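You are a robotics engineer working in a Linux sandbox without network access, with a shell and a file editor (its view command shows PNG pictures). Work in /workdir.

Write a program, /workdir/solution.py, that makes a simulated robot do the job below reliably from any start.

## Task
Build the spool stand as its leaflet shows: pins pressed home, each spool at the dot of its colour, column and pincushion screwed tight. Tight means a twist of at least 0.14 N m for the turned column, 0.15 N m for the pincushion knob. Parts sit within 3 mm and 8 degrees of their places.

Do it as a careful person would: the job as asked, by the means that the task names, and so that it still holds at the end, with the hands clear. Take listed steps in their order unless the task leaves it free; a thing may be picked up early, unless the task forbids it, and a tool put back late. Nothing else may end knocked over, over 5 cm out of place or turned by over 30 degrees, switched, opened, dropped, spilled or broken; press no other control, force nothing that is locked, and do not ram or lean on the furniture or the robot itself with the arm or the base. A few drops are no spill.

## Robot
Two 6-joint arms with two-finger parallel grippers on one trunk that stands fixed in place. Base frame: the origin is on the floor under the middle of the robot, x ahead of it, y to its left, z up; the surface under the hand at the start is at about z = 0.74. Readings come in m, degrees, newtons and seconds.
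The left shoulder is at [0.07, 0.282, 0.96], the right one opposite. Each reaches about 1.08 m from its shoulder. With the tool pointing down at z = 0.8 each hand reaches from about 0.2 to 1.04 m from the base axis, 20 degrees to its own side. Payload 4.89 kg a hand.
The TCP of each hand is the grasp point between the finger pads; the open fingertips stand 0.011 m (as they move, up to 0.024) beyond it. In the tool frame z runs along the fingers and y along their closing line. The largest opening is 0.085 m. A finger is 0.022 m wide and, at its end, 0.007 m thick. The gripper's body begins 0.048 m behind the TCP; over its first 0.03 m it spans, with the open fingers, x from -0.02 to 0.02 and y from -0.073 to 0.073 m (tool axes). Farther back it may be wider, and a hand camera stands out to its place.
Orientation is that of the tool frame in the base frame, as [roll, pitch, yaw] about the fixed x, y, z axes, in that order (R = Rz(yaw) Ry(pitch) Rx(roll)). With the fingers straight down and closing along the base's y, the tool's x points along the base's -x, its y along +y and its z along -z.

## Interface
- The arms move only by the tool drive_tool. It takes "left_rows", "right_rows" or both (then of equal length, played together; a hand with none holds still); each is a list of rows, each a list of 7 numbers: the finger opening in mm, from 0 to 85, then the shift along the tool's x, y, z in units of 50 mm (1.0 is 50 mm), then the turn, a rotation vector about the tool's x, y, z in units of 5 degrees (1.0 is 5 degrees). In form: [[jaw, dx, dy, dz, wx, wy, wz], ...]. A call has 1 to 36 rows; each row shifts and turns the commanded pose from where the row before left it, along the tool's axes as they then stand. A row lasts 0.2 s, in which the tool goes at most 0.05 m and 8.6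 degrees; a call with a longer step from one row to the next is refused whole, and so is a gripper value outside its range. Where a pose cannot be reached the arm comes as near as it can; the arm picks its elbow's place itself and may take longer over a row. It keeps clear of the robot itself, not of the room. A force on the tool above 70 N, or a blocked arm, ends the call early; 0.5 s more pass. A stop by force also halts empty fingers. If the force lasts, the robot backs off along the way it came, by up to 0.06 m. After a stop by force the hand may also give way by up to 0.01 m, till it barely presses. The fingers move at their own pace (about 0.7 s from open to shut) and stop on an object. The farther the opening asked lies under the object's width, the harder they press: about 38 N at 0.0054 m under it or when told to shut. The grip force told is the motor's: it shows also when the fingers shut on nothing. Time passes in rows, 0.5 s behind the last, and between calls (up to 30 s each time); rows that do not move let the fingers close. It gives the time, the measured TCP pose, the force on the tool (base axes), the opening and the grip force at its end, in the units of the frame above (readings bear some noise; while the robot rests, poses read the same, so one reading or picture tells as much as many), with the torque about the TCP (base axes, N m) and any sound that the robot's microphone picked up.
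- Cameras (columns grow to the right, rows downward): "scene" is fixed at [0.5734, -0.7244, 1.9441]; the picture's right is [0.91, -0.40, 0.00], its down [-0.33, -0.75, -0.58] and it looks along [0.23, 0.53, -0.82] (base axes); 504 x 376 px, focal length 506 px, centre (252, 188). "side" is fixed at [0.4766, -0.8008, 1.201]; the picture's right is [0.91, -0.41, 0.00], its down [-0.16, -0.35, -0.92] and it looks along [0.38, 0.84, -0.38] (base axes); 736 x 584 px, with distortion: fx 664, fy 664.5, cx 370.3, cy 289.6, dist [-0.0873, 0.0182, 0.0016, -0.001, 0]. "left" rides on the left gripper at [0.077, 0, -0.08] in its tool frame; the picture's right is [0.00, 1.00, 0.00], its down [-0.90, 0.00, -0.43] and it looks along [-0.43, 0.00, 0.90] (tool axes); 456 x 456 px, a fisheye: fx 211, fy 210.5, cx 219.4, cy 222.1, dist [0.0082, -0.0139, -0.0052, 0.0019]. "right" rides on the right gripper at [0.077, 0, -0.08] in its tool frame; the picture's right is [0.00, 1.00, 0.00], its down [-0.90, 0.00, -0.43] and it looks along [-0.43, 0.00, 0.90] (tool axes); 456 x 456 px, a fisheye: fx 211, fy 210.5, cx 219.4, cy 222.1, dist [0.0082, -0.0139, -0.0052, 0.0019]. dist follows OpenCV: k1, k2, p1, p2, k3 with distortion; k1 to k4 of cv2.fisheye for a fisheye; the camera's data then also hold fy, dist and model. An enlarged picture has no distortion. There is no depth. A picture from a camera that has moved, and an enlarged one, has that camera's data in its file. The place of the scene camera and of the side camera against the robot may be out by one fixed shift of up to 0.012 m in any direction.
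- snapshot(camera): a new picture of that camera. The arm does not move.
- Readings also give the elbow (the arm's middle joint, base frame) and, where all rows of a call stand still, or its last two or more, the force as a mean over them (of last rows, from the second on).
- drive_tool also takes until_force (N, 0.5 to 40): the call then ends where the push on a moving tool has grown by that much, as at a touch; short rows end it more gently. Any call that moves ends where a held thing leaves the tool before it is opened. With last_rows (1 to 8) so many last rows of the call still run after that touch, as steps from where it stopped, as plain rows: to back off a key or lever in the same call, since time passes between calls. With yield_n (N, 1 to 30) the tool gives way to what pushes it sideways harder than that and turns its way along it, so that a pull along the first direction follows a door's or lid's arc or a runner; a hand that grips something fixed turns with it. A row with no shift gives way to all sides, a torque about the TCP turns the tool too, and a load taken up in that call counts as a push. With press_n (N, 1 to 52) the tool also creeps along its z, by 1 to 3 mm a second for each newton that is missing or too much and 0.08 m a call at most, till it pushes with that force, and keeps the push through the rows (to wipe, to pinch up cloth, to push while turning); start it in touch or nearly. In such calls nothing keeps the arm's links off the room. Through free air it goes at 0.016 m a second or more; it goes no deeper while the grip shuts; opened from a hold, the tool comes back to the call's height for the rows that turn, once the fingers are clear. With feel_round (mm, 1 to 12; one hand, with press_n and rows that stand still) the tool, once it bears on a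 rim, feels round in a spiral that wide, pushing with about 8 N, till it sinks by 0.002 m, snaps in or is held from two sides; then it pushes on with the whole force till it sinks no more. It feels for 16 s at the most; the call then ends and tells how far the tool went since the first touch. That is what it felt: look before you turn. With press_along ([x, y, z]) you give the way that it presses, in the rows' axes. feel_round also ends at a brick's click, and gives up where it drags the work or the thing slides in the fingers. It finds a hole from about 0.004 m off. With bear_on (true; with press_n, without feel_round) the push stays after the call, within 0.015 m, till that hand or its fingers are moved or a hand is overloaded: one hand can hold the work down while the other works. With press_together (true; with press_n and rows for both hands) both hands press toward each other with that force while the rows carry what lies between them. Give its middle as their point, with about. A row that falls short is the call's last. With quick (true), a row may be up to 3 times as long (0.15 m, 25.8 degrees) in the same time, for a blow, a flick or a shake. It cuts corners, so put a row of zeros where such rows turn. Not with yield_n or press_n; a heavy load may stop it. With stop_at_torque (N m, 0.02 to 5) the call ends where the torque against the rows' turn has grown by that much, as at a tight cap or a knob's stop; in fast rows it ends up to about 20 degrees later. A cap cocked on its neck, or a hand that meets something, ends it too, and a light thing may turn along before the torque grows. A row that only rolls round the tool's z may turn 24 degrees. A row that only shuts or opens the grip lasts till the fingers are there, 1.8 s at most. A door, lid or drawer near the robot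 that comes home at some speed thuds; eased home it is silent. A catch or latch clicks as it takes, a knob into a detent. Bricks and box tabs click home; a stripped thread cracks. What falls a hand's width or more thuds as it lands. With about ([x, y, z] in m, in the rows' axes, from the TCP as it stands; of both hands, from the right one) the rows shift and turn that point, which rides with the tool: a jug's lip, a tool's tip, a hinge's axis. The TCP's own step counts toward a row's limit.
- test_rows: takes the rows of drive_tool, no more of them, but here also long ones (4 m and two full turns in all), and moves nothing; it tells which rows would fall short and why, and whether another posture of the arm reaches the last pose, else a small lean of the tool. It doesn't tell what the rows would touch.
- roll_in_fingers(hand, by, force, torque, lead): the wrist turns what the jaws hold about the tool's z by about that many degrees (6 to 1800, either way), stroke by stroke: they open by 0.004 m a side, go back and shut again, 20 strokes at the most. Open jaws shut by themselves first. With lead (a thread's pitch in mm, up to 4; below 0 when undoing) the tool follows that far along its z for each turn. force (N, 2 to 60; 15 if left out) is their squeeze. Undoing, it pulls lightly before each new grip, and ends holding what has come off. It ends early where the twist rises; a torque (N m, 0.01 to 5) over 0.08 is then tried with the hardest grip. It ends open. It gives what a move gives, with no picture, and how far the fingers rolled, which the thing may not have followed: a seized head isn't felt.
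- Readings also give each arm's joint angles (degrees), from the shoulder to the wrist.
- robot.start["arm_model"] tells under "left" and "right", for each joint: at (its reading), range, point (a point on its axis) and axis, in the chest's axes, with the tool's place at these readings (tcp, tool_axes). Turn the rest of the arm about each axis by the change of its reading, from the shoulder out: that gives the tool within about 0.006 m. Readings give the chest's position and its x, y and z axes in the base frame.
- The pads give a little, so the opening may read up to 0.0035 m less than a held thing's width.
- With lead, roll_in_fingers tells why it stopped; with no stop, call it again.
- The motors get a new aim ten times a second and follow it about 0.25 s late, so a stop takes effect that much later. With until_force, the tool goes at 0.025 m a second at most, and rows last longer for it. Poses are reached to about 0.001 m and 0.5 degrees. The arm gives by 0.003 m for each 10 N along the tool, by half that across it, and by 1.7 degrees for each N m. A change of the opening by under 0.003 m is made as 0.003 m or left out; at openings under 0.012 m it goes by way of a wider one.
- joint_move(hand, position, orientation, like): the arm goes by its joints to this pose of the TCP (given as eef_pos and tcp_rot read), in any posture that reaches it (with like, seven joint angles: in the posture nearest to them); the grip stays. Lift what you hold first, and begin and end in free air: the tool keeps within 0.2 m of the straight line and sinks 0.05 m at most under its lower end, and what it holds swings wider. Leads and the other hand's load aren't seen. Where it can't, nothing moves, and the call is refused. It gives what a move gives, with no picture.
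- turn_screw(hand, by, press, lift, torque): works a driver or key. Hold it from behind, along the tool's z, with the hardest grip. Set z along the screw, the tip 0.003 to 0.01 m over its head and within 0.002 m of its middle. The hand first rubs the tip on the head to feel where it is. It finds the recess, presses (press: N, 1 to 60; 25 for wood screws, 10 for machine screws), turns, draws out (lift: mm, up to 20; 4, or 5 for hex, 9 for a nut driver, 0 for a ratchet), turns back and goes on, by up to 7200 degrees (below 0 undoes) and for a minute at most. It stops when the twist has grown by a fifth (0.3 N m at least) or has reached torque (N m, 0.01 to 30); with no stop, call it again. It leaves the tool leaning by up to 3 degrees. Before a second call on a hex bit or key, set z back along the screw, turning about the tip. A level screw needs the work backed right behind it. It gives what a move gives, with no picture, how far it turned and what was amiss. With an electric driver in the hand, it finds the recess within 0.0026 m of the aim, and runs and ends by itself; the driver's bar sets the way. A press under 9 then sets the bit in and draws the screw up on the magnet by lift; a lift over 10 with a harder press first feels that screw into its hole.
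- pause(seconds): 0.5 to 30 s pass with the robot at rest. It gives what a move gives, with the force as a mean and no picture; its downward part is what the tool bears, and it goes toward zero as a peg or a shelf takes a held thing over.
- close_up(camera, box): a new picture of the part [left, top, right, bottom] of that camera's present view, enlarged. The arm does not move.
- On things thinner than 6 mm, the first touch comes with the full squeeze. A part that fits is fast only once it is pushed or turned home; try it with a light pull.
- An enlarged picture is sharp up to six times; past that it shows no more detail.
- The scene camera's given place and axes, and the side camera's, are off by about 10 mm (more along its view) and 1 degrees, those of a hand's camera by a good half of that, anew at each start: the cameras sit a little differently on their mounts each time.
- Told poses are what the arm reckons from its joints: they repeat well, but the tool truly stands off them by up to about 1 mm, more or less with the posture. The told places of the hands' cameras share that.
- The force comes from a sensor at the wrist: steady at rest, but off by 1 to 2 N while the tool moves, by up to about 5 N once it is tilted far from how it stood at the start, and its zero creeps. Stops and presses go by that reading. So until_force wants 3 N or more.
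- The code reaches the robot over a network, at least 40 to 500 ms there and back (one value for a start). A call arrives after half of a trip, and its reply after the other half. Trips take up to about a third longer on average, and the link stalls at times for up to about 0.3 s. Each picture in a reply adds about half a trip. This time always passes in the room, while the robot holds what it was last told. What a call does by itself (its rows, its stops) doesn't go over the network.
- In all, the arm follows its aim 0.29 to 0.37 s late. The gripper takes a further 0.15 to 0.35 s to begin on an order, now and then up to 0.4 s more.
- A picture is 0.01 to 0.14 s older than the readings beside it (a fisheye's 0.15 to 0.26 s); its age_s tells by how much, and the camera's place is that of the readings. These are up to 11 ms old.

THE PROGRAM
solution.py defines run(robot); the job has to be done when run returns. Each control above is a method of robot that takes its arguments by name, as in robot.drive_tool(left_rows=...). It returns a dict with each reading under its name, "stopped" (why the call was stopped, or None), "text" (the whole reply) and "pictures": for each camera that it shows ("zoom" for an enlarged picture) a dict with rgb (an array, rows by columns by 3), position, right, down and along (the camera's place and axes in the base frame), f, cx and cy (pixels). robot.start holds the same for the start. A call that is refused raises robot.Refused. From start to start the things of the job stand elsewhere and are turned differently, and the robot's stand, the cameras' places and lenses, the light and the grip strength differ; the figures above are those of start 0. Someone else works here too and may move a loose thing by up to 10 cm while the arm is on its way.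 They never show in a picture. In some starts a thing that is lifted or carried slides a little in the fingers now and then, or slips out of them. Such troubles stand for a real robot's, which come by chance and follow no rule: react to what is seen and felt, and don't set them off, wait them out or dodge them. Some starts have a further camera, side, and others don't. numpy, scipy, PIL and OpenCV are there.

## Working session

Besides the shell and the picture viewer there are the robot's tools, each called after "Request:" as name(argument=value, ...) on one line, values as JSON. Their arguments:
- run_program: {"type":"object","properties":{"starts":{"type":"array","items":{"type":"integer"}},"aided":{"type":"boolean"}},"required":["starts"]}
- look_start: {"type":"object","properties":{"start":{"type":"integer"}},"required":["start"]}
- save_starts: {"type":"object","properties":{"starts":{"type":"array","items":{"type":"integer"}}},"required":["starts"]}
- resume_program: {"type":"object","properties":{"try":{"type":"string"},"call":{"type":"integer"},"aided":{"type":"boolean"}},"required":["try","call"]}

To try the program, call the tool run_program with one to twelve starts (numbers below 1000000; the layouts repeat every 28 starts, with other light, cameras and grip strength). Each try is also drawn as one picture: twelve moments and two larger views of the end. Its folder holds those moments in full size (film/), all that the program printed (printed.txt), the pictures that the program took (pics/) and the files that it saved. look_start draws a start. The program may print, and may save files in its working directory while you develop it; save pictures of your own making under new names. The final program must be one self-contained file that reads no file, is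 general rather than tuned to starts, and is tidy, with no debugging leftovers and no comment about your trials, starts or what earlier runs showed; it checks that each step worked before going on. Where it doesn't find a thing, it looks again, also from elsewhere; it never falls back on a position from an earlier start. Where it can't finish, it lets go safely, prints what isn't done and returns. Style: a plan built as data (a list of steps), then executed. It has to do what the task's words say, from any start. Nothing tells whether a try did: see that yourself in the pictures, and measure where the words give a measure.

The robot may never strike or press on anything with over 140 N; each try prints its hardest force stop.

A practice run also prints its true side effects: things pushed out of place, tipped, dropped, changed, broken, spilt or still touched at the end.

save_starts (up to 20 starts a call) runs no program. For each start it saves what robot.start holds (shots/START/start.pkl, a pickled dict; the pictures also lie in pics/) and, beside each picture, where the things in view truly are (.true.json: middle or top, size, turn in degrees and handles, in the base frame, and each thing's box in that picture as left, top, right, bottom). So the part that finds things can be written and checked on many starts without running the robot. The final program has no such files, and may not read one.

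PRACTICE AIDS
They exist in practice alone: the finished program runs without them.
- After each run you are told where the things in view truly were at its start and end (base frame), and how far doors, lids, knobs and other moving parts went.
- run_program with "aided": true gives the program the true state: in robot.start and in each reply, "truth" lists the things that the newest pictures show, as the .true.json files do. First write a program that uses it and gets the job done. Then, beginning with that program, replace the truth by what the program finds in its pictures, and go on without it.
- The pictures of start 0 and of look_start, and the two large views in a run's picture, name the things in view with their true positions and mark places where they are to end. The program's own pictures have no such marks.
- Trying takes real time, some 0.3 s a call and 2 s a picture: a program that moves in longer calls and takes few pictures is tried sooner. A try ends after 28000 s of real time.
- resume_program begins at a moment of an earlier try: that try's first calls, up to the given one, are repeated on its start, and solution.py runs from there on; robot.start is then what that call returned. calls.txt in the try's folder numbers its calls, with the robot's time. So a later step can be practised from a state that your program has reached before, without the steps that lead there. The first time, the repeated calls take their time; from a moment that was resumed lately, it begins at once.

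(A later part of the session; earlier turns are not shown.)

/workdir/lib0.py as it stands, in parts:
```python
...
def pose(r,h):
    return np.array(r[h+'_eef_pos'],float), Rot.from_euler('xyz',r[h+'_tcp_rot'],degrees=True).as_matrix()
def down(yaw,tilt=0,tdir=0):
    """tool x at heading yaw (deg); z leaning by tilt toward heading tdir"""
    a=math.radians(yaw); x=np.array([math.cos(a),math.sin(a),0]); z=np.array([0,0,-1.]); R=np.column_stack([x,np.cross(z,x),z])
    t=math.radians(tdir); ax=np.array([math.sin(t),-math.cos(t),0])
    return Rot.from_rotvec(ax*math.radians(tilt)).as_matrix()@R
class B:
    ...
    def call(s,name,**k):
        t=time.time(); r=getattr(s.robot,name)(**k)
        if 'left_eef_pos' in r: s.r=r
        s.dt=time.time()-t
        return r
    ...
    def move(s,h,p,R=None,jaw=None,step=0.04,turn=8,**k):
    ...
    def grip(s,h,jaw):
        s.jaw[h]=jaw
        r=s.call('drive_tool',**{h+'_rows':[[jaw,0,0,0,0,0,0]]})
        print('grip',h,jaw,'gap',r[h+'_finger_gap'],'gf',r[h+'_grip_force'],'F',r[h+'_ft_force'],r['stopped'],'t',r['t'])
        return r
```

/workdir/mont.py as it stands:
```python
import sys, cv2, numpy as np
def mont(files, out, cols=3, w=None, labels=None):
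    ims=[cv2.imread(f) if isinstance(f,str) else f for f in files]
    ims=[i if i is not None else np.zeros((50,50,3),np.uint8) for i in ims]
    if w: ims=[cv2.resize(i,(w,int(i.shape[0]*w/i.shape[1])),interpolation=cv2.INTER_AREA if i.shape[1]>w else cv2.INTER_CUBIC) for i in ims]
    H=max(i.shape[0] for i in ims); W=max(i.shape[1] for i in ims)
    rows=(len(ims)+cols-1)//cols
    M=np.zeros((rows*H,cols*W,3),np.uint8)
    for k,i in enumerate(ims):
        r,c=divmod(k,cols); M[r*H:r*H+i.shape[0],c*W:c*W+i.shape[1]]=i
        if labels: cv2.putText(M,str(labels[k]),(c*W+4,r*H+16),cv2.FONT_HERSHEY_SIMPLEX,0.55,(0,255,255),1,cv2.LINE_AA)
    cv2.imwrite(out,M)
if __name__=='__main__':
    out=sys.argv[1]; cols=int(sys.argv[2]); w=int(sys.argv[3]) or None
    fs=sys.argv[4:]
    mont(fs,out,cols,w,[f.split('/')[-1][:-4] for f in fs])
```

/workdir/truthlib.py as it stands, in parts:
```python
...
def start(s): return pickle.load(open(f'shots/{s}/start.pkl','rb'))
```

```bash
cd /workdir; d=$(ls -d runs/* | tail -1); cut -c1-900 $d/printed.txt; ls $d/pics; cat $d/calls.txt | cut -c1-200
```

```text
move left [0.8  0.13 0.92] err mm [-0.4  0.3 -0.8] deg 0.25 F [-0.3, 0.0, -0.3] T [-0.03, -0.05, -0.01] gap 0.0852 None t 2.6 dt 2.9 []
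t: 2.6
left_eef_pos: [0.7996, 0.1303, 0.9192]
left_tcp_rot: [179.9, -0.1, 179.8]
left_ft_force: [-0.3, 0.0, -0.3]
left_ft_torque: [-0.03, -0.05, -0.01]
left_finger_gap: 0.0852
left_grip_force: 0.1
left_joint angles: [11.7, 45.6, 0.0, 58.7, 104.1, 90.1, 11.5]
left_elbow: [0.356, 0.352, 1.258]
right_eef_pos: [0.5282, -0.1868, 1.062]
right_tcp_rot: [180.0, 0.0, 179.9]
right_ft_force: [-0.1, -0.2, -0.1]
right_ft_torque: [0.01, 0.0, 0.0]
right_finger_gap: 0.0852
right_grip_force: 0.0
right_joint angles: [11.6, 2.9, 0.0, 98.9, 101.8, 90.0, 11.7]
right_elbow: [0.0801, -0.4089, 1.3841]
left joints allow a turn about the tool's z of: [180.0, -160.0]
chest position: [-0.0001, -0.0, 0.9602]
chest axes: [[1.0, -0.0001, 0.0], [0.0001, 1.0, 0.0001], [0.0, -0.0001, 1.0]]
taken 2.048563241958618 dict_keys(['stopped', 'text', 'taken', 'truth', 'pictures'])
1.67 times; it has an f, cx and cy of its own 1.007434368133545 dict_keys(['stopped', 'text', '1.67 times; it has an f, cx and cy of its own', 'truth', 'pictures']) {'position': array([0.7227, 0.1304, 0.9986]), 'right': array([ 0.0042,  1.    , -0.0017]), 'down': array([ 0.9032, -0.003 ,  0.4293]), 'along': array([ 0.4293, -0.0033, -0.9032]), 'f': 353.0, 'cx': 226.3, 'cy': 233.3, 'age_s': 0.244, 'rgb': (456, 456, 3)}
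3.48 times; it has an f, cx and cy of its own 0.9865133762359619 dict_keys(['stopped', 'text', '3.48 times; it has an f, cx and cy of its own', 'truth', 'pictures']) {'position': array([0.7227, 0.1306, 0.9986]), 'right': array([ 0.0041,  1.    , -0.002 ]), 'down': array([ 0.903 , -0.0028,  0.4296]), 'along': array([ 0.4296, -0.0035, -0.903 ]), 'f': 733.6, 'cx': 225.3, 'cy': 118.1, 'age_s': 0.254, 'rgb': (456, 456, 3)}
5.68 times; it has an f, cx and cy of its own 0.9256112575531006 dict_keys(['stopped', 'text', '5.68 times; it has an f, cx and cy of its own', 'truth', 'pictures']) {'position': array([0.7227, 0.1306, 0.9987]), 'right': array([ 0.004 ,  1.    , -0.0021]), 'down': array([ 0.903 , -0.0027,  0.4298]), 'along': array([ 0.4298, -0.0036, -0.903 ]), 'f': 1199.1, 'cx': 224.5, 'cy': 11.8, 'age_s': 0.254, 'rgb': (456, 456, 3)}
move left [0.86 0.13 0.9 ] err mm [0.  0.4 0.3] deg 0.10 F [-0.2, 0.8, 0.8] T [-0.11, 0.01, -0.05] gap 0.0852 None t 5.1 dt 2.2 []
move left [0.92 0.   1.  ] err mm [0.7 0.  0.7] deg 0.22 F [0.1, 1.5, 1.2] T [-0.17, 0.11, -0.19] gap 0.0852 None t 7.1 dt 2.1 []
move left [0.6 0.2 0.9] err mm [ 0.4  0.1 -1.2] deg 0.62 F [-0.1, -0.1, -0.1] T [0.03, -0.01, -0.02] gap 0.0852 None t 10.2 dt 3.3 []
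move left [0.6 0.2 0.9] err mm [ 0.6  0.2 -0.7] deg 0.32 F [-0.2, -0.3, 0.0] T [0.02, -0.03, -0.02] gap 0.0852 None t 13.6 dt 3.0 []
{'stopped': None, 'text': 'left hand would fall short: row 1 (row 1: joint 3 at its end (1 is at the shoulder); short by 0.161 m and 0.0 degrees; no clear posture reaches the last pose from here)', 'left hand would fall short': 'row 1 (row 1: joint 3 at its end (1 is at the shoulder); short by 0.161 m and 0.0 degrees; no clear posture reaches the last pose from here)', 'truth': [{'name': 'spool stand base', 'centre': [0.893, 0.123, 0.758], 'size': [0.168, 0.168, 0.037], 'yaw': -1.0, 'tilt': 0, 'foot_top_z': [0.74, 0.777]}, {'name': 'red quilting spool', 'centre': [0.961, -0.248, 0.765], 'size': [0.032, 0.032, 0.05], 'yaw': -79.0, 'tilt': 0, 'foot_top_z': [0.74, 0.79]}, {'name': 'yellow quilting spool', 'centre': [0.796, -0.033, 0.765], 'size': [0.032, 0.032, 0.05], 'yaw': -30.0, 'tilt': 0, 'foot_top_z': [0.74, 0.79]}, {'name': 'green quilting spool', 'centre': [0.815, -0.36, 0.765], 'siz
000_left.json
000_left.png
000_right.json
000_right.png
000_scene.json
000_scene.png
000_side.json
000_side.png
002_left.json
002_left.png
003_zoom.json
003_zoom.png
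004_zoom.json
004_zoom.png
005_zoom.json
005_zoom.png
008_left.json
008_left.png
010_left.json
010_left.png
013_zoom.json
013_zoom.png
015_zoom.json
015_zoom.png
1 2.6 s drive_tool
2 2.8 s snapshot
3 3.0 s close_up
4 3.2 s close_up
5 3.4 s close_up
6 5.1 s drive_tool
7 5.2 s snapshot
8 7.1 s drive_tool
9 7.2 s snapshot
10 10.2 s drive_tool
11 10.3 s close_up
12 13.6 s drive_tool
13 13.7 s close_up
14 13.9 s test_rows
```

```bash
cd /workdir; d=runs/004_start0/pics; python3 mont.py tmp/a.png 3 0 $d/002_left.png $d/003_zoom.png $d/004_zoom.png $d/005_zoom.png $d/008_left.png $d/010_left.png; python3 mont.py tmp/b.png 2 0 $d/013_zoom.png $d/015_zoom.png
```

```text
(no output)
```

View /workdir/tmp/a.png

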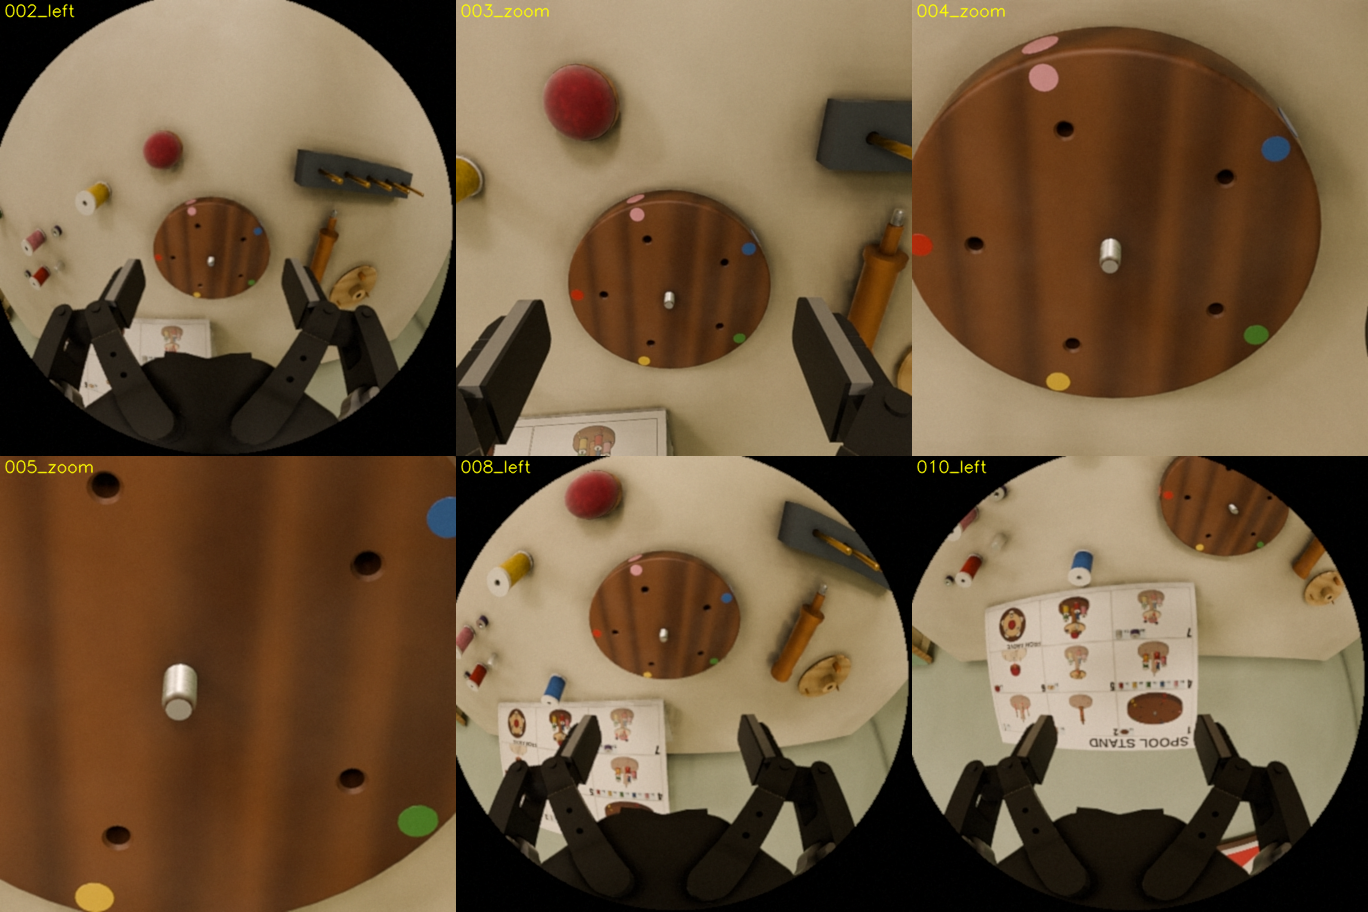

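View /workdir/tmp/b.png

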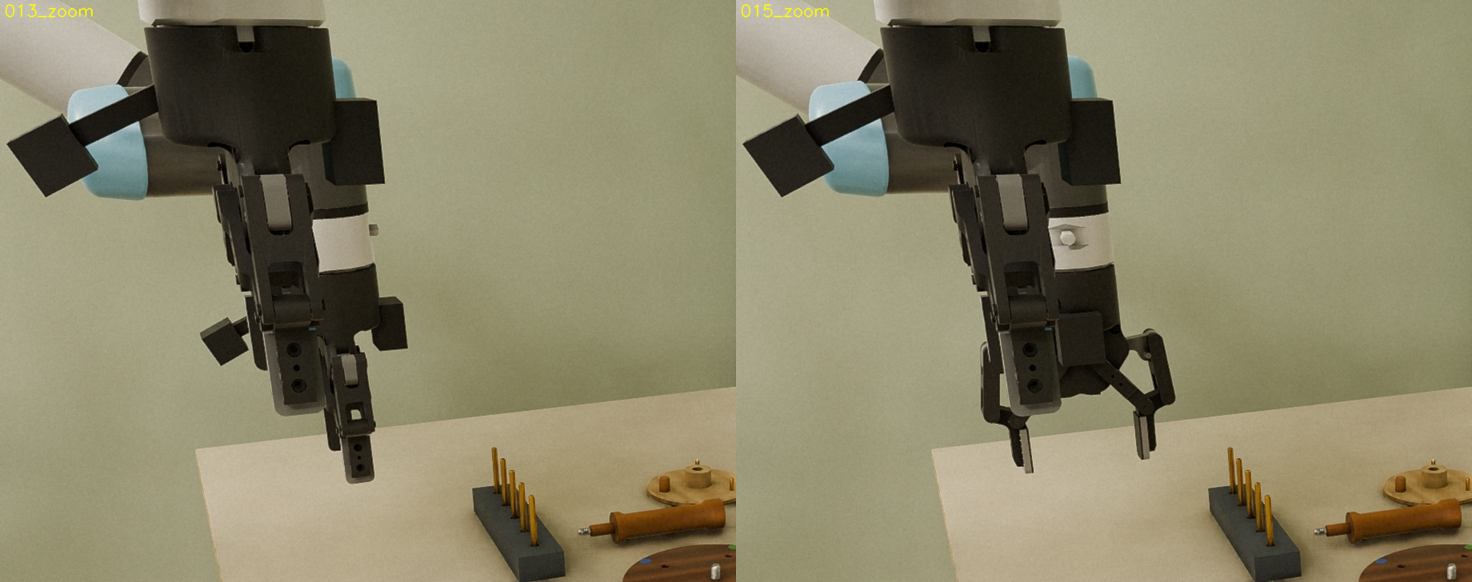

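```bash
cd /workdir; cat >> lib0.py <<'EOF'
CAM_P=np.array([0.077,0,-0.0796]); CAM_A=np.array([-0.43,0,0.9028])
def zoom(b,h,X,size):
    p,R=pose(b.r,h); c=p+R@CAM_P
    al=R@CAM_A; ri=R[:,1]; dn=np.cross(al,ri)
    d=np.array(X)-c; u,v,w=d@ri,d@dn,d@al
    half=size/2/w; pts=[]
    for du,dv in((-1,0),(1,0),(0,-1),(0,1)):
        a,bb=u/w+du*half,v/w+dv*half; r=math.hypot(a,bb)+1e-9; th=math.atan(r)
        pts.append((219.4+211*th*a/r,222.1+210.5*th*bb/r))
    box=[pts[0][0],pts[2][1],pts[1][0],pts[3][1]]
    return b.call('close_up',camera=h,box=[int(round(min(456,max(0,v)))) for v in box])
def look(b,h,X,dist,R,size,via=None):
    p=np.array(X)-R@(CAM_P+dist*CAM_A)
    b.move(h,p,R); b.call('pause',seconds=0.5)
    return zoom(b,h,X,size)
def thing(b,n,k=0): return [t for t in b.robot.start['truth'] if n in t['name']][k]
EOF
cat > exp.py <<'EOF'
def run(robot):
    b=B(robot)
    B0=np.array(thing(b,'base')['centre']); B0[2]=0.764
    b.move('right',[0.5,-0.45,1.05],down(180))
    h='left'
    for yaw,tilt,td,d in ((180,0,0,0.25),(100,25,100+180,0.26),(20,0,0,0.25),(100,-15,280,0.26),(180,-20,0,0.30),(260,0,0,0.25),(260,25,80,0.26),(180,25,0,0.36)):
        look(b,h,B0,d,down(yaw,-tilt,td),0.19)
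    look(b,h,B0,0.23,down(180,20,0),0.08)
    for n,k,sz in (('column',0,0.18),('deck',0,0.13),('spool pin',3,0.1)):
        X=np.array(thing(b,n,k)['centre'])
        b.move(h,pose(b.r,h)[0]+[0,0,0.05])
        look(b,h,X,0.25,down(180,15,0),sz)
        look(b,h,X,0.25,down(200,35,20),sz)
        look(b,h,X,0.25,down(90,20,0),sz)
    b.move('left',[0.5,0.45,1.05],down(180))
    h='right'
    for yaw,tilt,td,d in ((180,0,0,0.25),(100,25,100+180,0.26),(100,-15,280,0.26),(180,-20,0,0.30),(260,0,0,0.25),(340,0,0,0.25),(260,25,80,0.26),(180,25,0,0.36)):
        look(b,h,B0,d,down(yaw,-tilt,td),0.19)
    for n,k,sz in (('knob',0,0.08),('yellow',0,0.08),('thimble',0,0.07),('bobbin',0,0.07)):
        t=thing(b,n,k) if n!='bobbin' else thing(b,'full bobbin')
        X=np.array(t['centre'])
        b.move(h,pose(b.r,h)[0]+[0,0,0.05])
        look(b,h,X,0.23,down(180,15,0),sz)
        look(b,h,X,0.23,down(200,35,20),sz)
    b.move(h,[0.7,0,0.95],down(180))
    b.move(h,B0+[0,0,0.05],down(180),jaw=30)
    b.move(h,B0+[0,0,0.027],down(180),jaw=30)
    b.grip(h,0)
    b.move(h,B0+[0,0,0.032],down(180))
    r=b.call('pause',seconds=1); print(r['right_ft_force'])
    b.call('snapshot',camera=h)
    b.move(h,B0+[-0.09,0,0.032],down(230),step=0.01,turn=3)
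    b.move(h,B0+[-0.09,0,0.027],down(230))
    b.grip(h,30)
    b.move(h,B0+[-0.09,0,0.2],down(230))
    b.call('snapshot',camera=h)
    print('.'*2500)
EOF
cat lib0.py exp.py > solution.py
```

```text
(no output)
```

Request:
run_program(starts=[7], aided=true)

```text
start 7: the program ran to its end; ended at 193 s after 123 calls; force stops 0; side effects: none; picture: runs/005_start7/film.png
truly, at the start (base frame, m): spool stand base middle [0.711, 0.001, 0.758], turned 57.0 degrees; red quilting spool middle [0.861, -0.286, 0.765], turned -60.0 degrees; yellow quilting spool middle [0.785, -0.202, 0.765], turned 70.0 degrees; green quilting spool middle [0.826, -0.365, 0.765], turned 20.0 degrees; blue quilting spool middle [0.927, -0.197, 0.765], turned 124.0 degrees; pink quilting spool middle [0.662, -0.174, 0.765], turned 169.0 degrees; bobbin deck middle [0.968, 0.326, 0.753], turned 10.0 degrees; steel thimble middle [0.793, -0.269, 0.751], turned 142.0 degrees; full bobbin middle [0.601, -0.186, 0.746], turned -171.0 degrees; full bobbin middle [0.615, -0.311, 0.746], turned 100.0 degrees; turned column middle [0.913, 0.195, 0.756], turned 24.0 degrees; pincushion knob middle [0.951, -0.024, 0.759], turned -38.0 degrees; brass spool pin middle [0.715, 0.313, 0.781], turned -158.0 degrees; brass spool pin middle [0.731, 0.276, 0.781], turned -158.0 degrees; brass spool pin middle [0.746, 0.239, 0.781], turned -158.0 degrees; brass spool pin middle [0.761, 0.202, 0.781], turned -158.0 degrees
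truly, at the end (base frame, m): spool stand base middle [0.621, 0.001, 0.758], turned 107.0 degrees; red quilting spool middle [0.861, -0.286, 0.765], turned -60.0 degrees; yellow quilting spool middle [0.785, -0.202, 0.765], turned 70.0 degrees; green quilting spool middle [0.826, -0.365, 0.765], turned 20.0 degrees; blue quilting spool middle [0.927, -0.197, 0.765], turned 124.0 degrees; pink quilting spool middle [0.662, -0.174, 0.765], turned 169.0 degrees; bobbin deck middle [0.968, 0.326, 0.753], turned 10.0 degrees; steel thimble middle [0.793, -0.269, 0.751], turned 142.0 degrees; full bobbin middle [0.601, -0.186, 0.746], turned -171.0 degrees; full bobbin middle [0.615, -0.311, 0.746], turned 100.0 degrees; turned column middle [0.913, 0.195, 0.756], turned 24.0 degrees; pincushion knob middle [0.951, -0.024, 0.759], turned -38.0 degrees; brass spool pin middle [0.715, 0.313, 0.781], turned -158.0 degrees; brass spool pin middle [0.731, 0.276, 0.781], turned -158.0 degrees; brass spool pin middle [0.746, 0.239, 0.781], turned -158.0 degrees; brass spool pin middle [0.761, 0.202, 0.781], turned -158.0 degrees
.............................................................................................................................................................................................................................................................................................................................................................................................................................................................................................................................................................................................................................................................................................................................................................................................................................................................................................................................................................................................................................................................................................................................................................................................................................................................................................................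......................................................................................................................................................................................................................................................................................................................................................................................................................................................................................................................................................................................................................................................................................................................................................................................................................................................................................................................................................................................................................................................................................................................................................................................................................................................................................
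```

```bash
cd /workdir; d=$(ls -d runs/* | tail -1); cut -c1-200 $d/printed.txt | tail -22; python3 mont.py tmp/a.png 6 330 $d/pics/*zoom.png
```

```text
move right [ 0.8967 -0.024   0.877 ] err mm [ 0.1 -0.2  0.6] deg 0.16 F [-0.5, 0.7, 0.5] T [-0.08, -0.05, -0.04] gap 0.0852 None t 139.5 dt 2.6 []
move right [ 0.8651 -0.0553  0.8513] err mm [-0.5 -0.  -0.2] deg 0.26 F [-0.5, 0.8, 0.7] T [-0.08, 0.02, -0.14] gap 0.0852 None t 143.3 dt 1.8 []
move right [ 0.8647 -0.0552  0.9014] err mm [-0.1  0.1 -0.1] deg 0.00 F [-0.7, 0.5, 0.4] T [-0.03, -0.04, -0.12] gap 0.0852 None t 146.5 dt 1.3 []
move right [ 0.7307 -0.202   0.883 ] err mm [-0.   0.1  0.1] deg 0.36 F [-0.6, 0.0, 0.5] T [0.0, -0.07, -0.01] gap 0.0852 None t 148.4 dt 1.9 []
move right [ 0.6991 -0.2333  0.8573] err mm [ 0.2 -0.3  0.6] deg 0.37 F [-0.7, 0.8, 0.9] T [-0.08, 0.0, -0.14] gap 0.0852 None t 151.9 dt 1.9 []
move right [ 0.6994 -0.2337  0.9076] err mm [-0.3  0.  -0.1] deg 0.00 F [-0.9, 1.0, 0.7] T [-0.11, -0.06, -0.17] gap 0.0852 None t 155.2 dt 1.8 []
move right [ 0.7387 -0.269   0.869 ] err mm [-0.2  1.  -0.1] deg 0.44 F [-0.7, 0.3, 0.7] T [-0.02, -0.07, -0.03] gap 0.0852 None t 157.0 dt 1.6 []
move right [ 0.7071 -0.3003  0.8433] err mm [ 0.3  0.1 -0. ] deg 0.34 F [-0.2, 0.6, 1.4] T [-0.07, 0.09, -0.07] gap 0.0852 None t 160.6 dt 2.1 []
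move right [ 0.7072 -0.3002  0.8931] err mm [ 0.  -0.1  0.4] deg 0.00 F [-1.1, 0.2, 0.7] T [-0.01, -0.08, -0.11] gap 0.0852 None t 163.9 dt 1.6 []
move right [ 0.5467 -0.186   0.864 ] err mm [ 0.2  0.3 -0.3] deg 0.16 F [-0.5, -0.2, 0.1] T [0.08, -0.06, -0.01] gap 0.0852 None t 166.7 dt 3.0 []
move right [ 0.5151 -0.2173  0.8383] err mm [-0.1 -0.5  0.5] deg 0.16 F [-0.9, 0.2, 1.4] T [0.0, 0.0, -0.08] gap 0.0852 None t 170.2 dt 1.7 []
move right [0.7  0.   0.95] err mm [ 0.4  0.4 -0.6] deg 0.32 F [0.4, 0.1, -0.3] T [0.01, 0.05, 0.01] gap 0.0852 None t 174.7 dt 2.4 []
move right [0.711 0.001 0.814] err mm [ 0.3 -0.6 -0.2] deg 0.22 F [0.5, 0.3, 0.0] T [-0.01, 0.05, 0.03] gap 0.0304 None t 177.1 dt 2.2 []
move right [0.711 0.001 0.791] err mm [-0.2  0.   0. ] deg 0.22 F [0.0, 0.4, 0.3] T [-0.02, -0.01, 0.04] gap 0.0304 None t 178.2 dt 1.9 []
grip right 0 gap 0.0075 gf 20.1 F [-0.2, 0.0, 0.7] None t 179.9
move right [0.711 0.001 0.796] err mm [-0.2 -0.2 -0.6] deg 0.45 F [0.7, -0.3, -4.1] T [0.09, 0.09, 0.01] gap 0.0075 None t 181.1 dt 1.7 []
[0.3, -0.3, -4.1]
move right [0.621 0.001 0.796] err mm [ 0.2 -0.3  0.5] deg 0.22 F [1.2, 0.2, -3.7] T [-0.01, 0.17, 0.02] gap 0.0075 None t 187.7 dt 6.4 []
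move right [0.621 0.001 0.791] err mm [ 0.4  0.  -0.3] deg 0.20 F [0.2, 0.1, -3.2] T [0.01, 0.05, 0.03] gap 0.0075 None t 188.9 dt 1.9 []
grip right 30 gap 0.03 gf 0.1 F [-0.4, 0.1, 0.1] None t 190.5
move right [0.621 0.001 0.964] err mm [-0.5  0.   0.2] deg 0.41 F [0.4, -0.1, -0.3] T [0.03, 0.06, 0.01] gap 0.03 None t 192.5 dt 1.8 []
........................................................................................................................................................................................................
```

View /workdir/tmp/a.png

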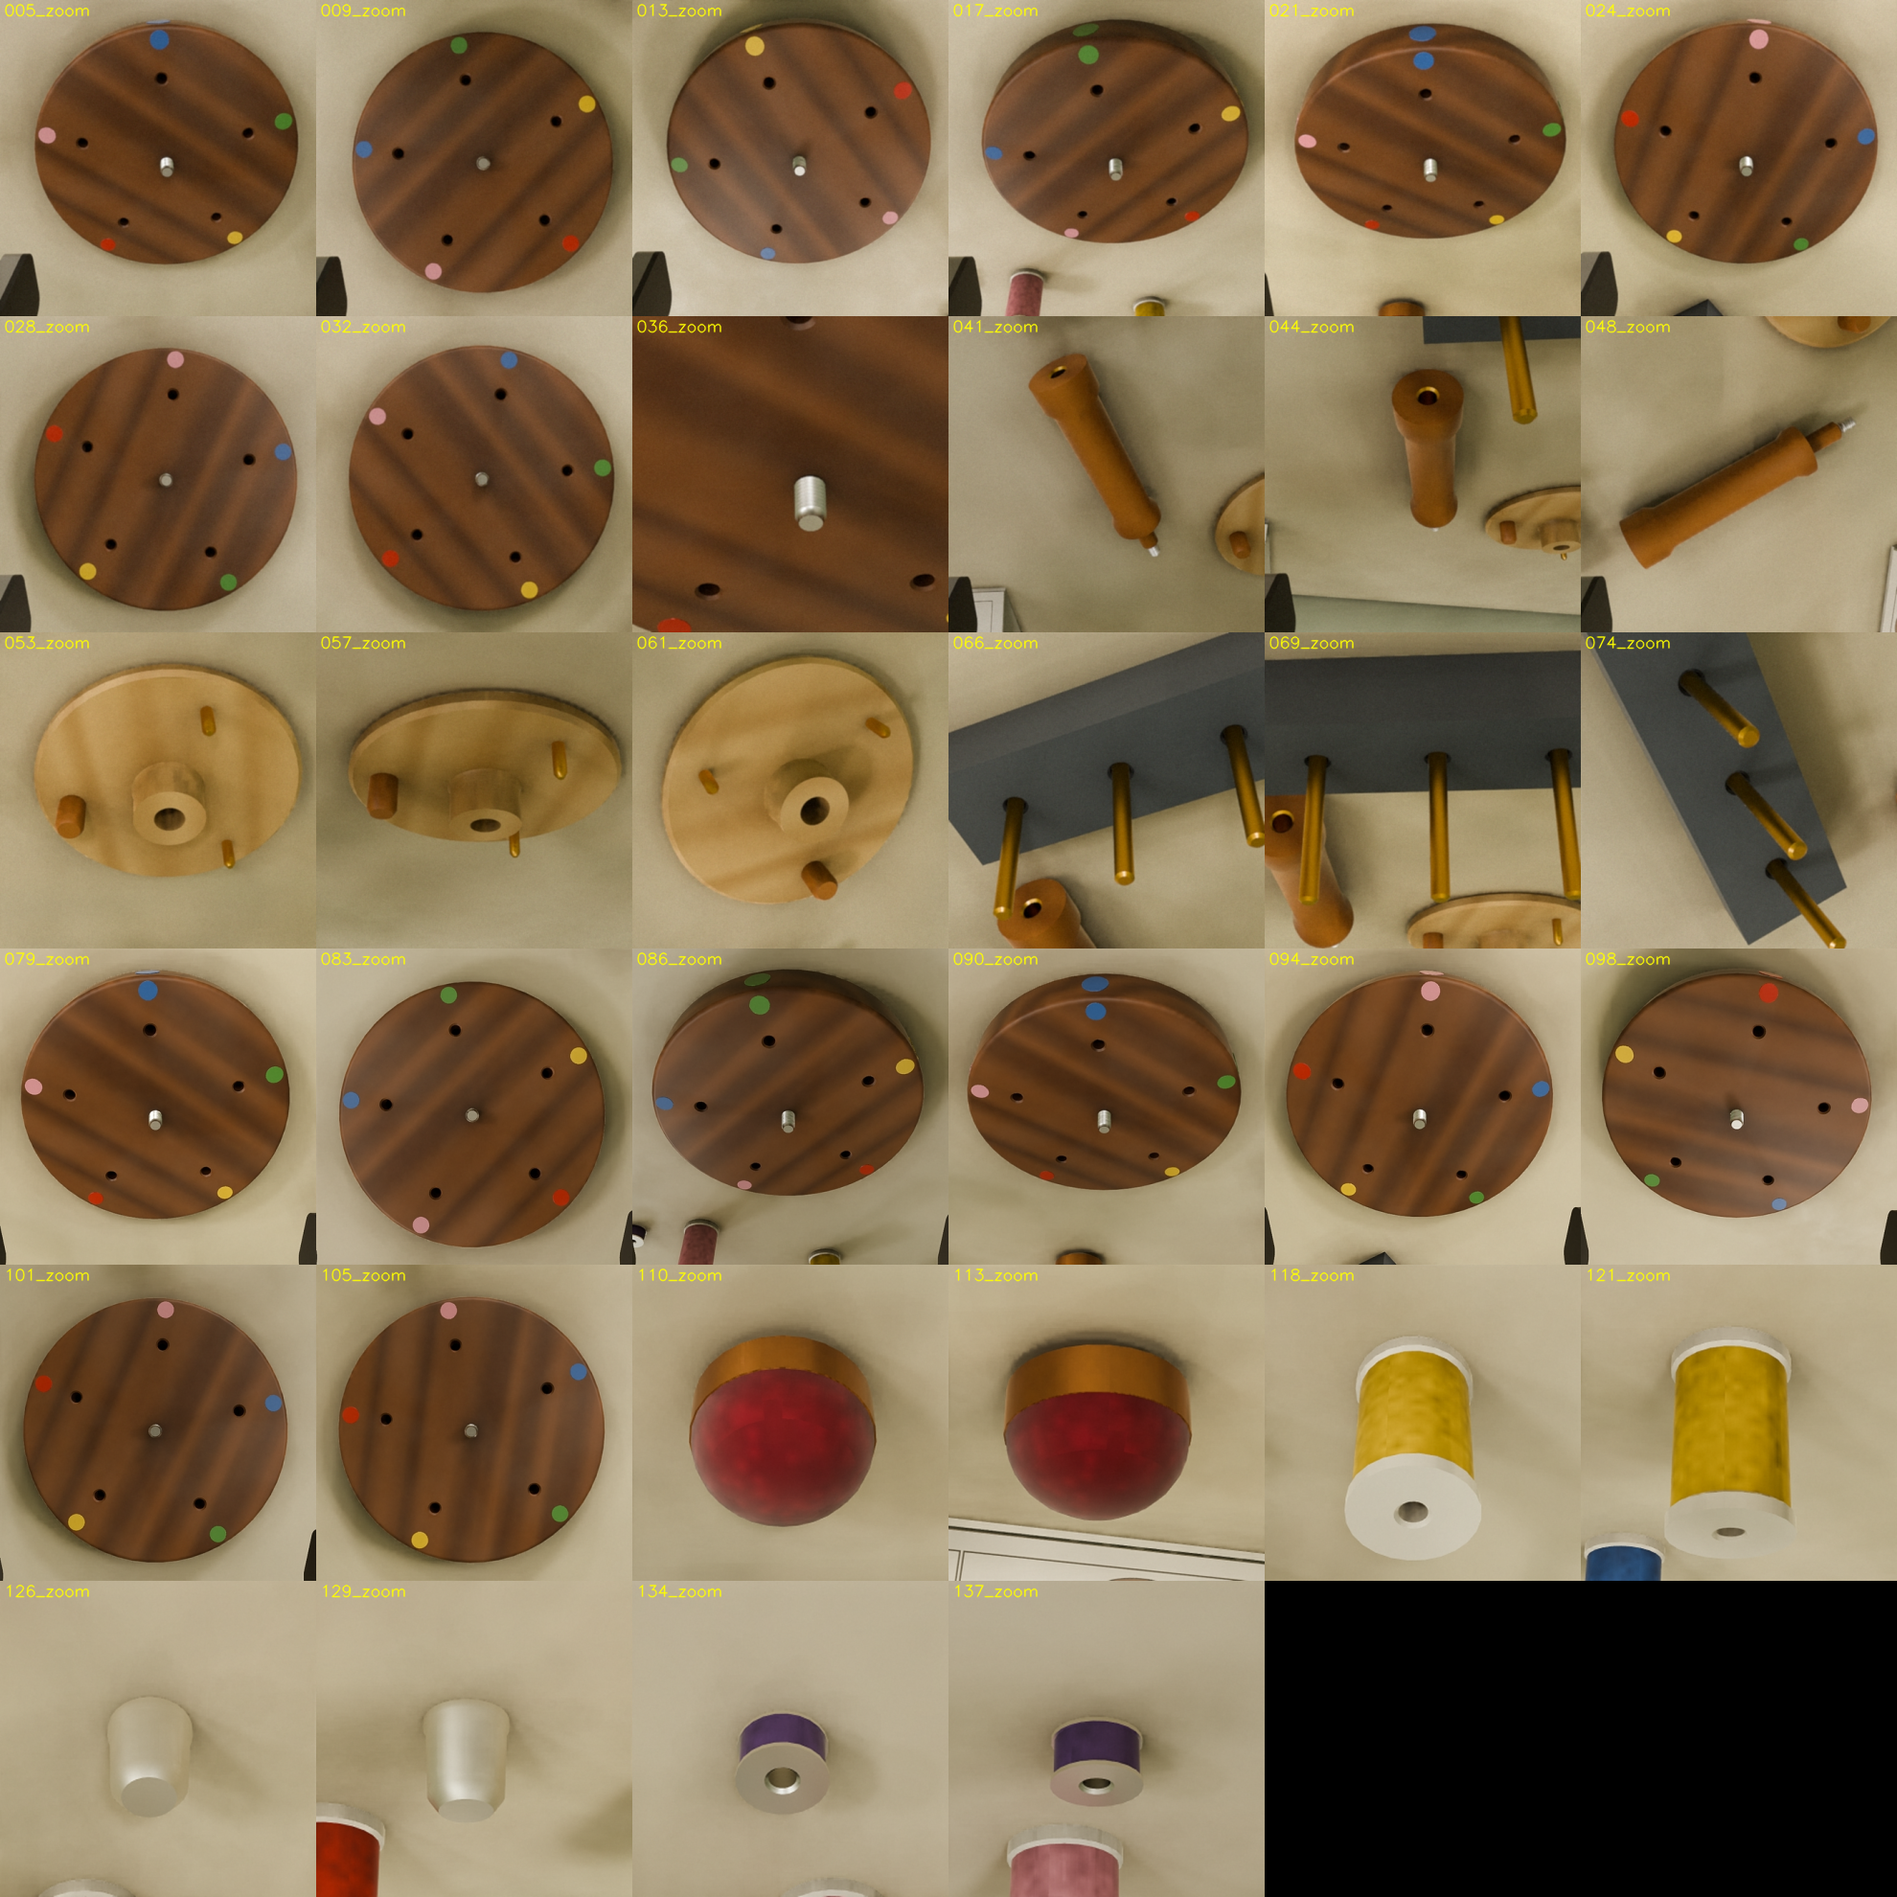

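```bash
cd /workdir; cat > vis0.py <<'EOF'
import json, numpy as np, cv2, glob, math
from scipy.spatial.transform import Rotation as Rot
from scipy.optimize import least_squares
np.set_printoptions(precision=4, suppress=True, linewidth=160)
def load(f):
    j=json.load(open(f[:-4]+'.json')); j['rgb']=cv2.imread(f)[:,:,::-1].copy(); return j
class Cam:
    def __init__(s,p,d=np.zeros(6)):
        R=np.column_stack([p['right'],p['down'],p['along']]); u,_,v=np.linalg.svd(R); R=u@v
        s.c=np.array(p['position'])+R@d[:3]; s.R=R@Rot.from_rotvec(d[3:]).as_matrix(); s.f=p['f']; s.pp=np.array([p['cx'],p['cy']])-0.5; s.rgb=p['rgb']
    def proj(s,X):
        q=(np.asarray(X)-s.c)@s.R; return q[...,:2]/q[...,2:]*s.f+s.pp
    def ray(s,uv):
        uv=np.asarray(uv,float); q=np.concatenate([(uv-s.pp)/s.f,np.ones(uv.shape[:-1]+(1,))],-1); return q@s.R.T
    def plane(s,uv,z):
        d=s.ray(uv); return s.c+d*((z-s.c[2])/d[...,2:])
    def rect(s,O,ex,ey,res,n):
        i,j=np.meshgrid(np.arange(n[0])-(n[0]-1)/2,np.arange(n[1])-(n[1]-1)/2)
        uv=s.proj(np.array(O)+res*(i[...,None]*np.array(ex)+j[...,None]*np.array(ey))).astype(np.float32)
        return cv2.remap(s.rgb,uv[...,0],uv[...,1],cv2.INTER_CUBIC)
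EOF
cat > ba0.py <<'EOF'
from vis0 import *
import pickle
d='runs/005_start7/pics/'
views={'left':[5,9,13,17,21,24,28,32],'right':[79,83,86,90,94,98,101,105]}
C=np.array([0.711,0.001,0.764])
obs=[]
for h,vs in views.items():
    for v in vs:
        p=load(d+'%03d_zoom.png'%v); c=Cam(p)
        res=0.0002; im=c.rect(C,[1,0,0],[0,1,0],res,(1100,1100))
        hsv=cv2.cvtColor(cv2.GaussianBlur(im,(0,0),1.5),cv2.COLOR_RGB2HSV); H,S,V=[hsv[...,i].astype(int) for i in range(3)]
        masks=dict(blue=(H>95)&(H<125)&(S>60),green=(H>35)&(H<75)&(S>90)&(V>90),yellow=(H>19)&(H<30)&(S>150)&(V>140),red=((H<7)|(H>175))&(S>170)&(V>140),pink=((H<3)|(H>160))&(S<130)&(S>40)&(V>150),hole=V<45)
        pts={}
        for k,m in masks.items():
            n,lab,st,ce=cv2.connectedComponentsWithStats(m.astype(np.uint8))
            ids=sorted(range(1,n),key=lambda i:-st[i,4]/(st[i,2]*st[i,3])*min(st[i,2],st[i,3])**2)
            if k!='hole': pts[k]=C+np.r_[(ce[ids[0]]-549.5)*res,0]
        # subpixel: radial edges
        out={}
        img=c.rgb.astype(np.float32)
        for k,X in pts.items():
            for it in range(3):
                a=np.linspace(0,2*np.pi,40,endpoint=False); rr=np.linspace(0.0035,0.0075,41)
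                P=X+np.stack([np.cos(a)[:,None]*rr,np.sin(a)[:,None]*rr,np.zeros((40,41))],-1)
                uv=c.proj(P).astype(np.float32); pr=cv2.remap(img,uv[...,0],uv[...,1],cv2.INTER_CUBIC)
                g=np.linalg.norm(np.gradient(cv2.GaussianBlur(pr,(7,1),1.5),axis=1),axis=-1); g=np.maximum(g-0.6*g.max(1,keepdims=True),0)
                r=(g*rr).sum(1)/g.sum(1)
                s=least_squares(lambda x:(x[0]*np.cos(a)+x[1]*np.sin(a)+x[2]-r)*1e3,[0,0,0.005],loss='cauchy',f_scale=0.1).x
                X=X+[s[0],s[1],0]
            out[k]=c.proj(X)
        obs.append((h,p,out)); print(v,round(s[2]*1000,2),end='; ')
cols=['red','yellow','green','blue','pink']
def res(x,pp=False):
    o=[]
    for n,(h,p,out) in enumerate(obs):
        c=Cam(p,x[:6] if h=='left' else x[6:12]); off=x[17:20] if h=='right' else 0
        a=x[15]+np.arange(5)*2*np.pi/5
        X=x[12:15]+off+x[16]*np.stack([np.cos(a),np.sin(a),0*a],1)
        e=c.proj(X)-np.array([out[k] for k in cols]); o.append(e.ravel())
        if pp: print(h,(e.mean(0)*np.linalg.norm(c.c-C)/c.f*1000).round(2),(e-e.mean(0)).std().round(2))
    return np.concatenate(o)
for (h,p,out) in obs[:1]:
    c=Cam(p)
    print({k:np.degrees(np.arctan2(*(c.plane(v,0.764)-C)[1::-1])).round() for k,v in out.items()})
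x0=np.r_[np.zeros(12),C,-0.5,0.075,0,0,0]
s=least_squares(res,x0,x_scale=0.001); x=s.x; res(x,True)
print('left',x[:3]*1000,np.degrees(x[3:6]),'right',x[6:9]*1000,np.degrees(x[9:12]),x[12:15],np.degrees(x[15]),x[16],x[17:]*1000)
pickle.dump(dict(left=x[:6],right=x[6:12],x=x),open('tmp/cal7.pkl','wb'))
EOF
python3 ba0.py
```

```text
5 5.31; 9 5.21; 13 5.21; 17 5.32; 21 5.37; 24 5.24; 28 5.2; 32 5.23; 79 5.32; 83 5.22; 86 5.32; 90 5.36; 94 5.31; 98 5.29; 101 5.23; Traceback (most recent call last):
  File "/workdir/ba0.py", line 17, in <module>
    if k!='hole': pts[k]=C+np.r_[(ce[ids[0]]-549.5)*res,0]
                                     ~~~^^^
IndexError: list index out of range
```

```bash
cd /workdir; sed -i 's/(S>170)&(V>140)/(S>190)\&(V>110)/; s/(S>40)&(V>150)/(S>40)\&(V>135)/;s/(S>90)&(V>90)/(S>90)\&(V>70)/' ba0.py; python3 ba0.py
```

```text
5 5.31; 9 5.21; 13 5.21; 17 5.32; 21 5.37; 24 5.24; 28 5.2; 32 5.23; 79 5.32; 83 5.22; 86 5.32; 90 5.36; 94 5.31; 98 5.29; 101 5.23; Traceback (most recent call last):
  File "/workdir/ba0.py", line 17, in <module>
    if k!='hole': pts[k]=C+np.r_[(ce[ids[0]]-549.5)*res,0]
                                     ~~~^^^
IndexError: list index out of range
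```

```bash
cd /workdir; sed -i 's/pink=((H<3)|(H>160))&(S<130)/pink=((H<6)|(H>160))\&(S<130)/; s/(S>40)&(V>135)/(S>40)\&(V>150)/' ba0.py; sed -i "s/            if k!='hole': pts/            if k!='hole' and not ids: print('missing',k)\n            if k!='hole': pts/" ba0.py; python3 ba0.py; python3 -c "
import cv2
im=cv2.imread('runs/005_start7/pics/105_zoom.png'); hsv=cv2.cvtColor(cv2.GaussianBlur(im,(0,0),1.5),cv2.COLOR_BGR2HSV)
for (u,v) in ((457-322,1334-1288),(589-322,1397-1288),(570-322,1541-1288),(427-322,1568-1288),(357-322,1441-1288)):
    print(hsv[int(v*456/322),int(u*456/322)])
"
```

```text
5 5.31; 9 5.21; 13 5.2; 17 5.32; 21 5.37; 24 5.24; 28 5.2; 32 5.23; 79 5.32; 83 5.22; 86 5.32; 90 5.36; 94 5.31; 98 5.29; 101 5.23; missing red
[  3  91 187]
[106 134 145]
[ 48 158 132]
[ 23 203 202]
[  7 251 170]Traceback (most recent call last):
  File "/workdir/ba0.py", line 18, in <module>
    if k!='hole': pts[k]=C+np.r_[(ce[ids[0]]-549.5)*res,0]
                                     ~~~^^^
IndexError: list index out of range
```

```bash
cd /workdir; sed -i 's/red=((H<7)|(H>175))&(S>190)/red=((H<9)|(H>175))\&(S>205)/' ba0.py; python3 ba0.py
```

```text
5 5.31; 9 5.21; 13 5.2; 17 5.32; 21 5.37; 24 5.24; 28 5.2; 32 5.23; 79 5.32; 83 5.22; 86 5.32; 90 5.36; 94 5.31; 98 5.29; 101 5.23; 105 5.24; {'blue': np.float64(179.0), 'green': np.float64(108.0), 'yellow': np.float64(41.0), 'red': np.float64(-27.0), 'pink': np.float64(-102.0)}
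left [-0.06  0.2 ] 0.07
left [ 0.05 -0.02] 0.11
left [-0.09 -0.07] 0.19
left [-0.05 -0.06] 0.1
left [-0.16 -0.07] 0.23
left [0.13 0.04] 0.14
left [ 0.09 -0.13] 0.13
left [0.09 0.1 ] 0.22
right [ 0.07 -0.05] 0.1
right [ 0.04 -0.01] 0.07
right [-0.03 -0.02] 0.12
right [-0.05  0.07] 0.26
right [ 0.03 -0.12] 0.06
right [0.01 0.05] 0.14
right [-0.05 -0.02] 0.07
right [-0.01  0.08] 0.1
left [-7.1052 -4.2671 -0.9615] [-0.1497  0.411   0.3402] right [ 0.5306 -5.9492  2.6519] [-0.051   0.2199 -0.2412] [0.7112 0.0012 0.7639] -32.696068216166935 0.07581314720263405 [1.0813 0.5787 0.3728]
```

```bash
cd /workdir; d=runs/005_start7/pics; python3 mont.py tmp/a.png 3 640 $d/048_zoom.png $d/044_zoom.png $d/053_zoom.png $d/057_zoom.png $d/069_zoom.png $d/036_zoom.png
```

```text
(no output)
```

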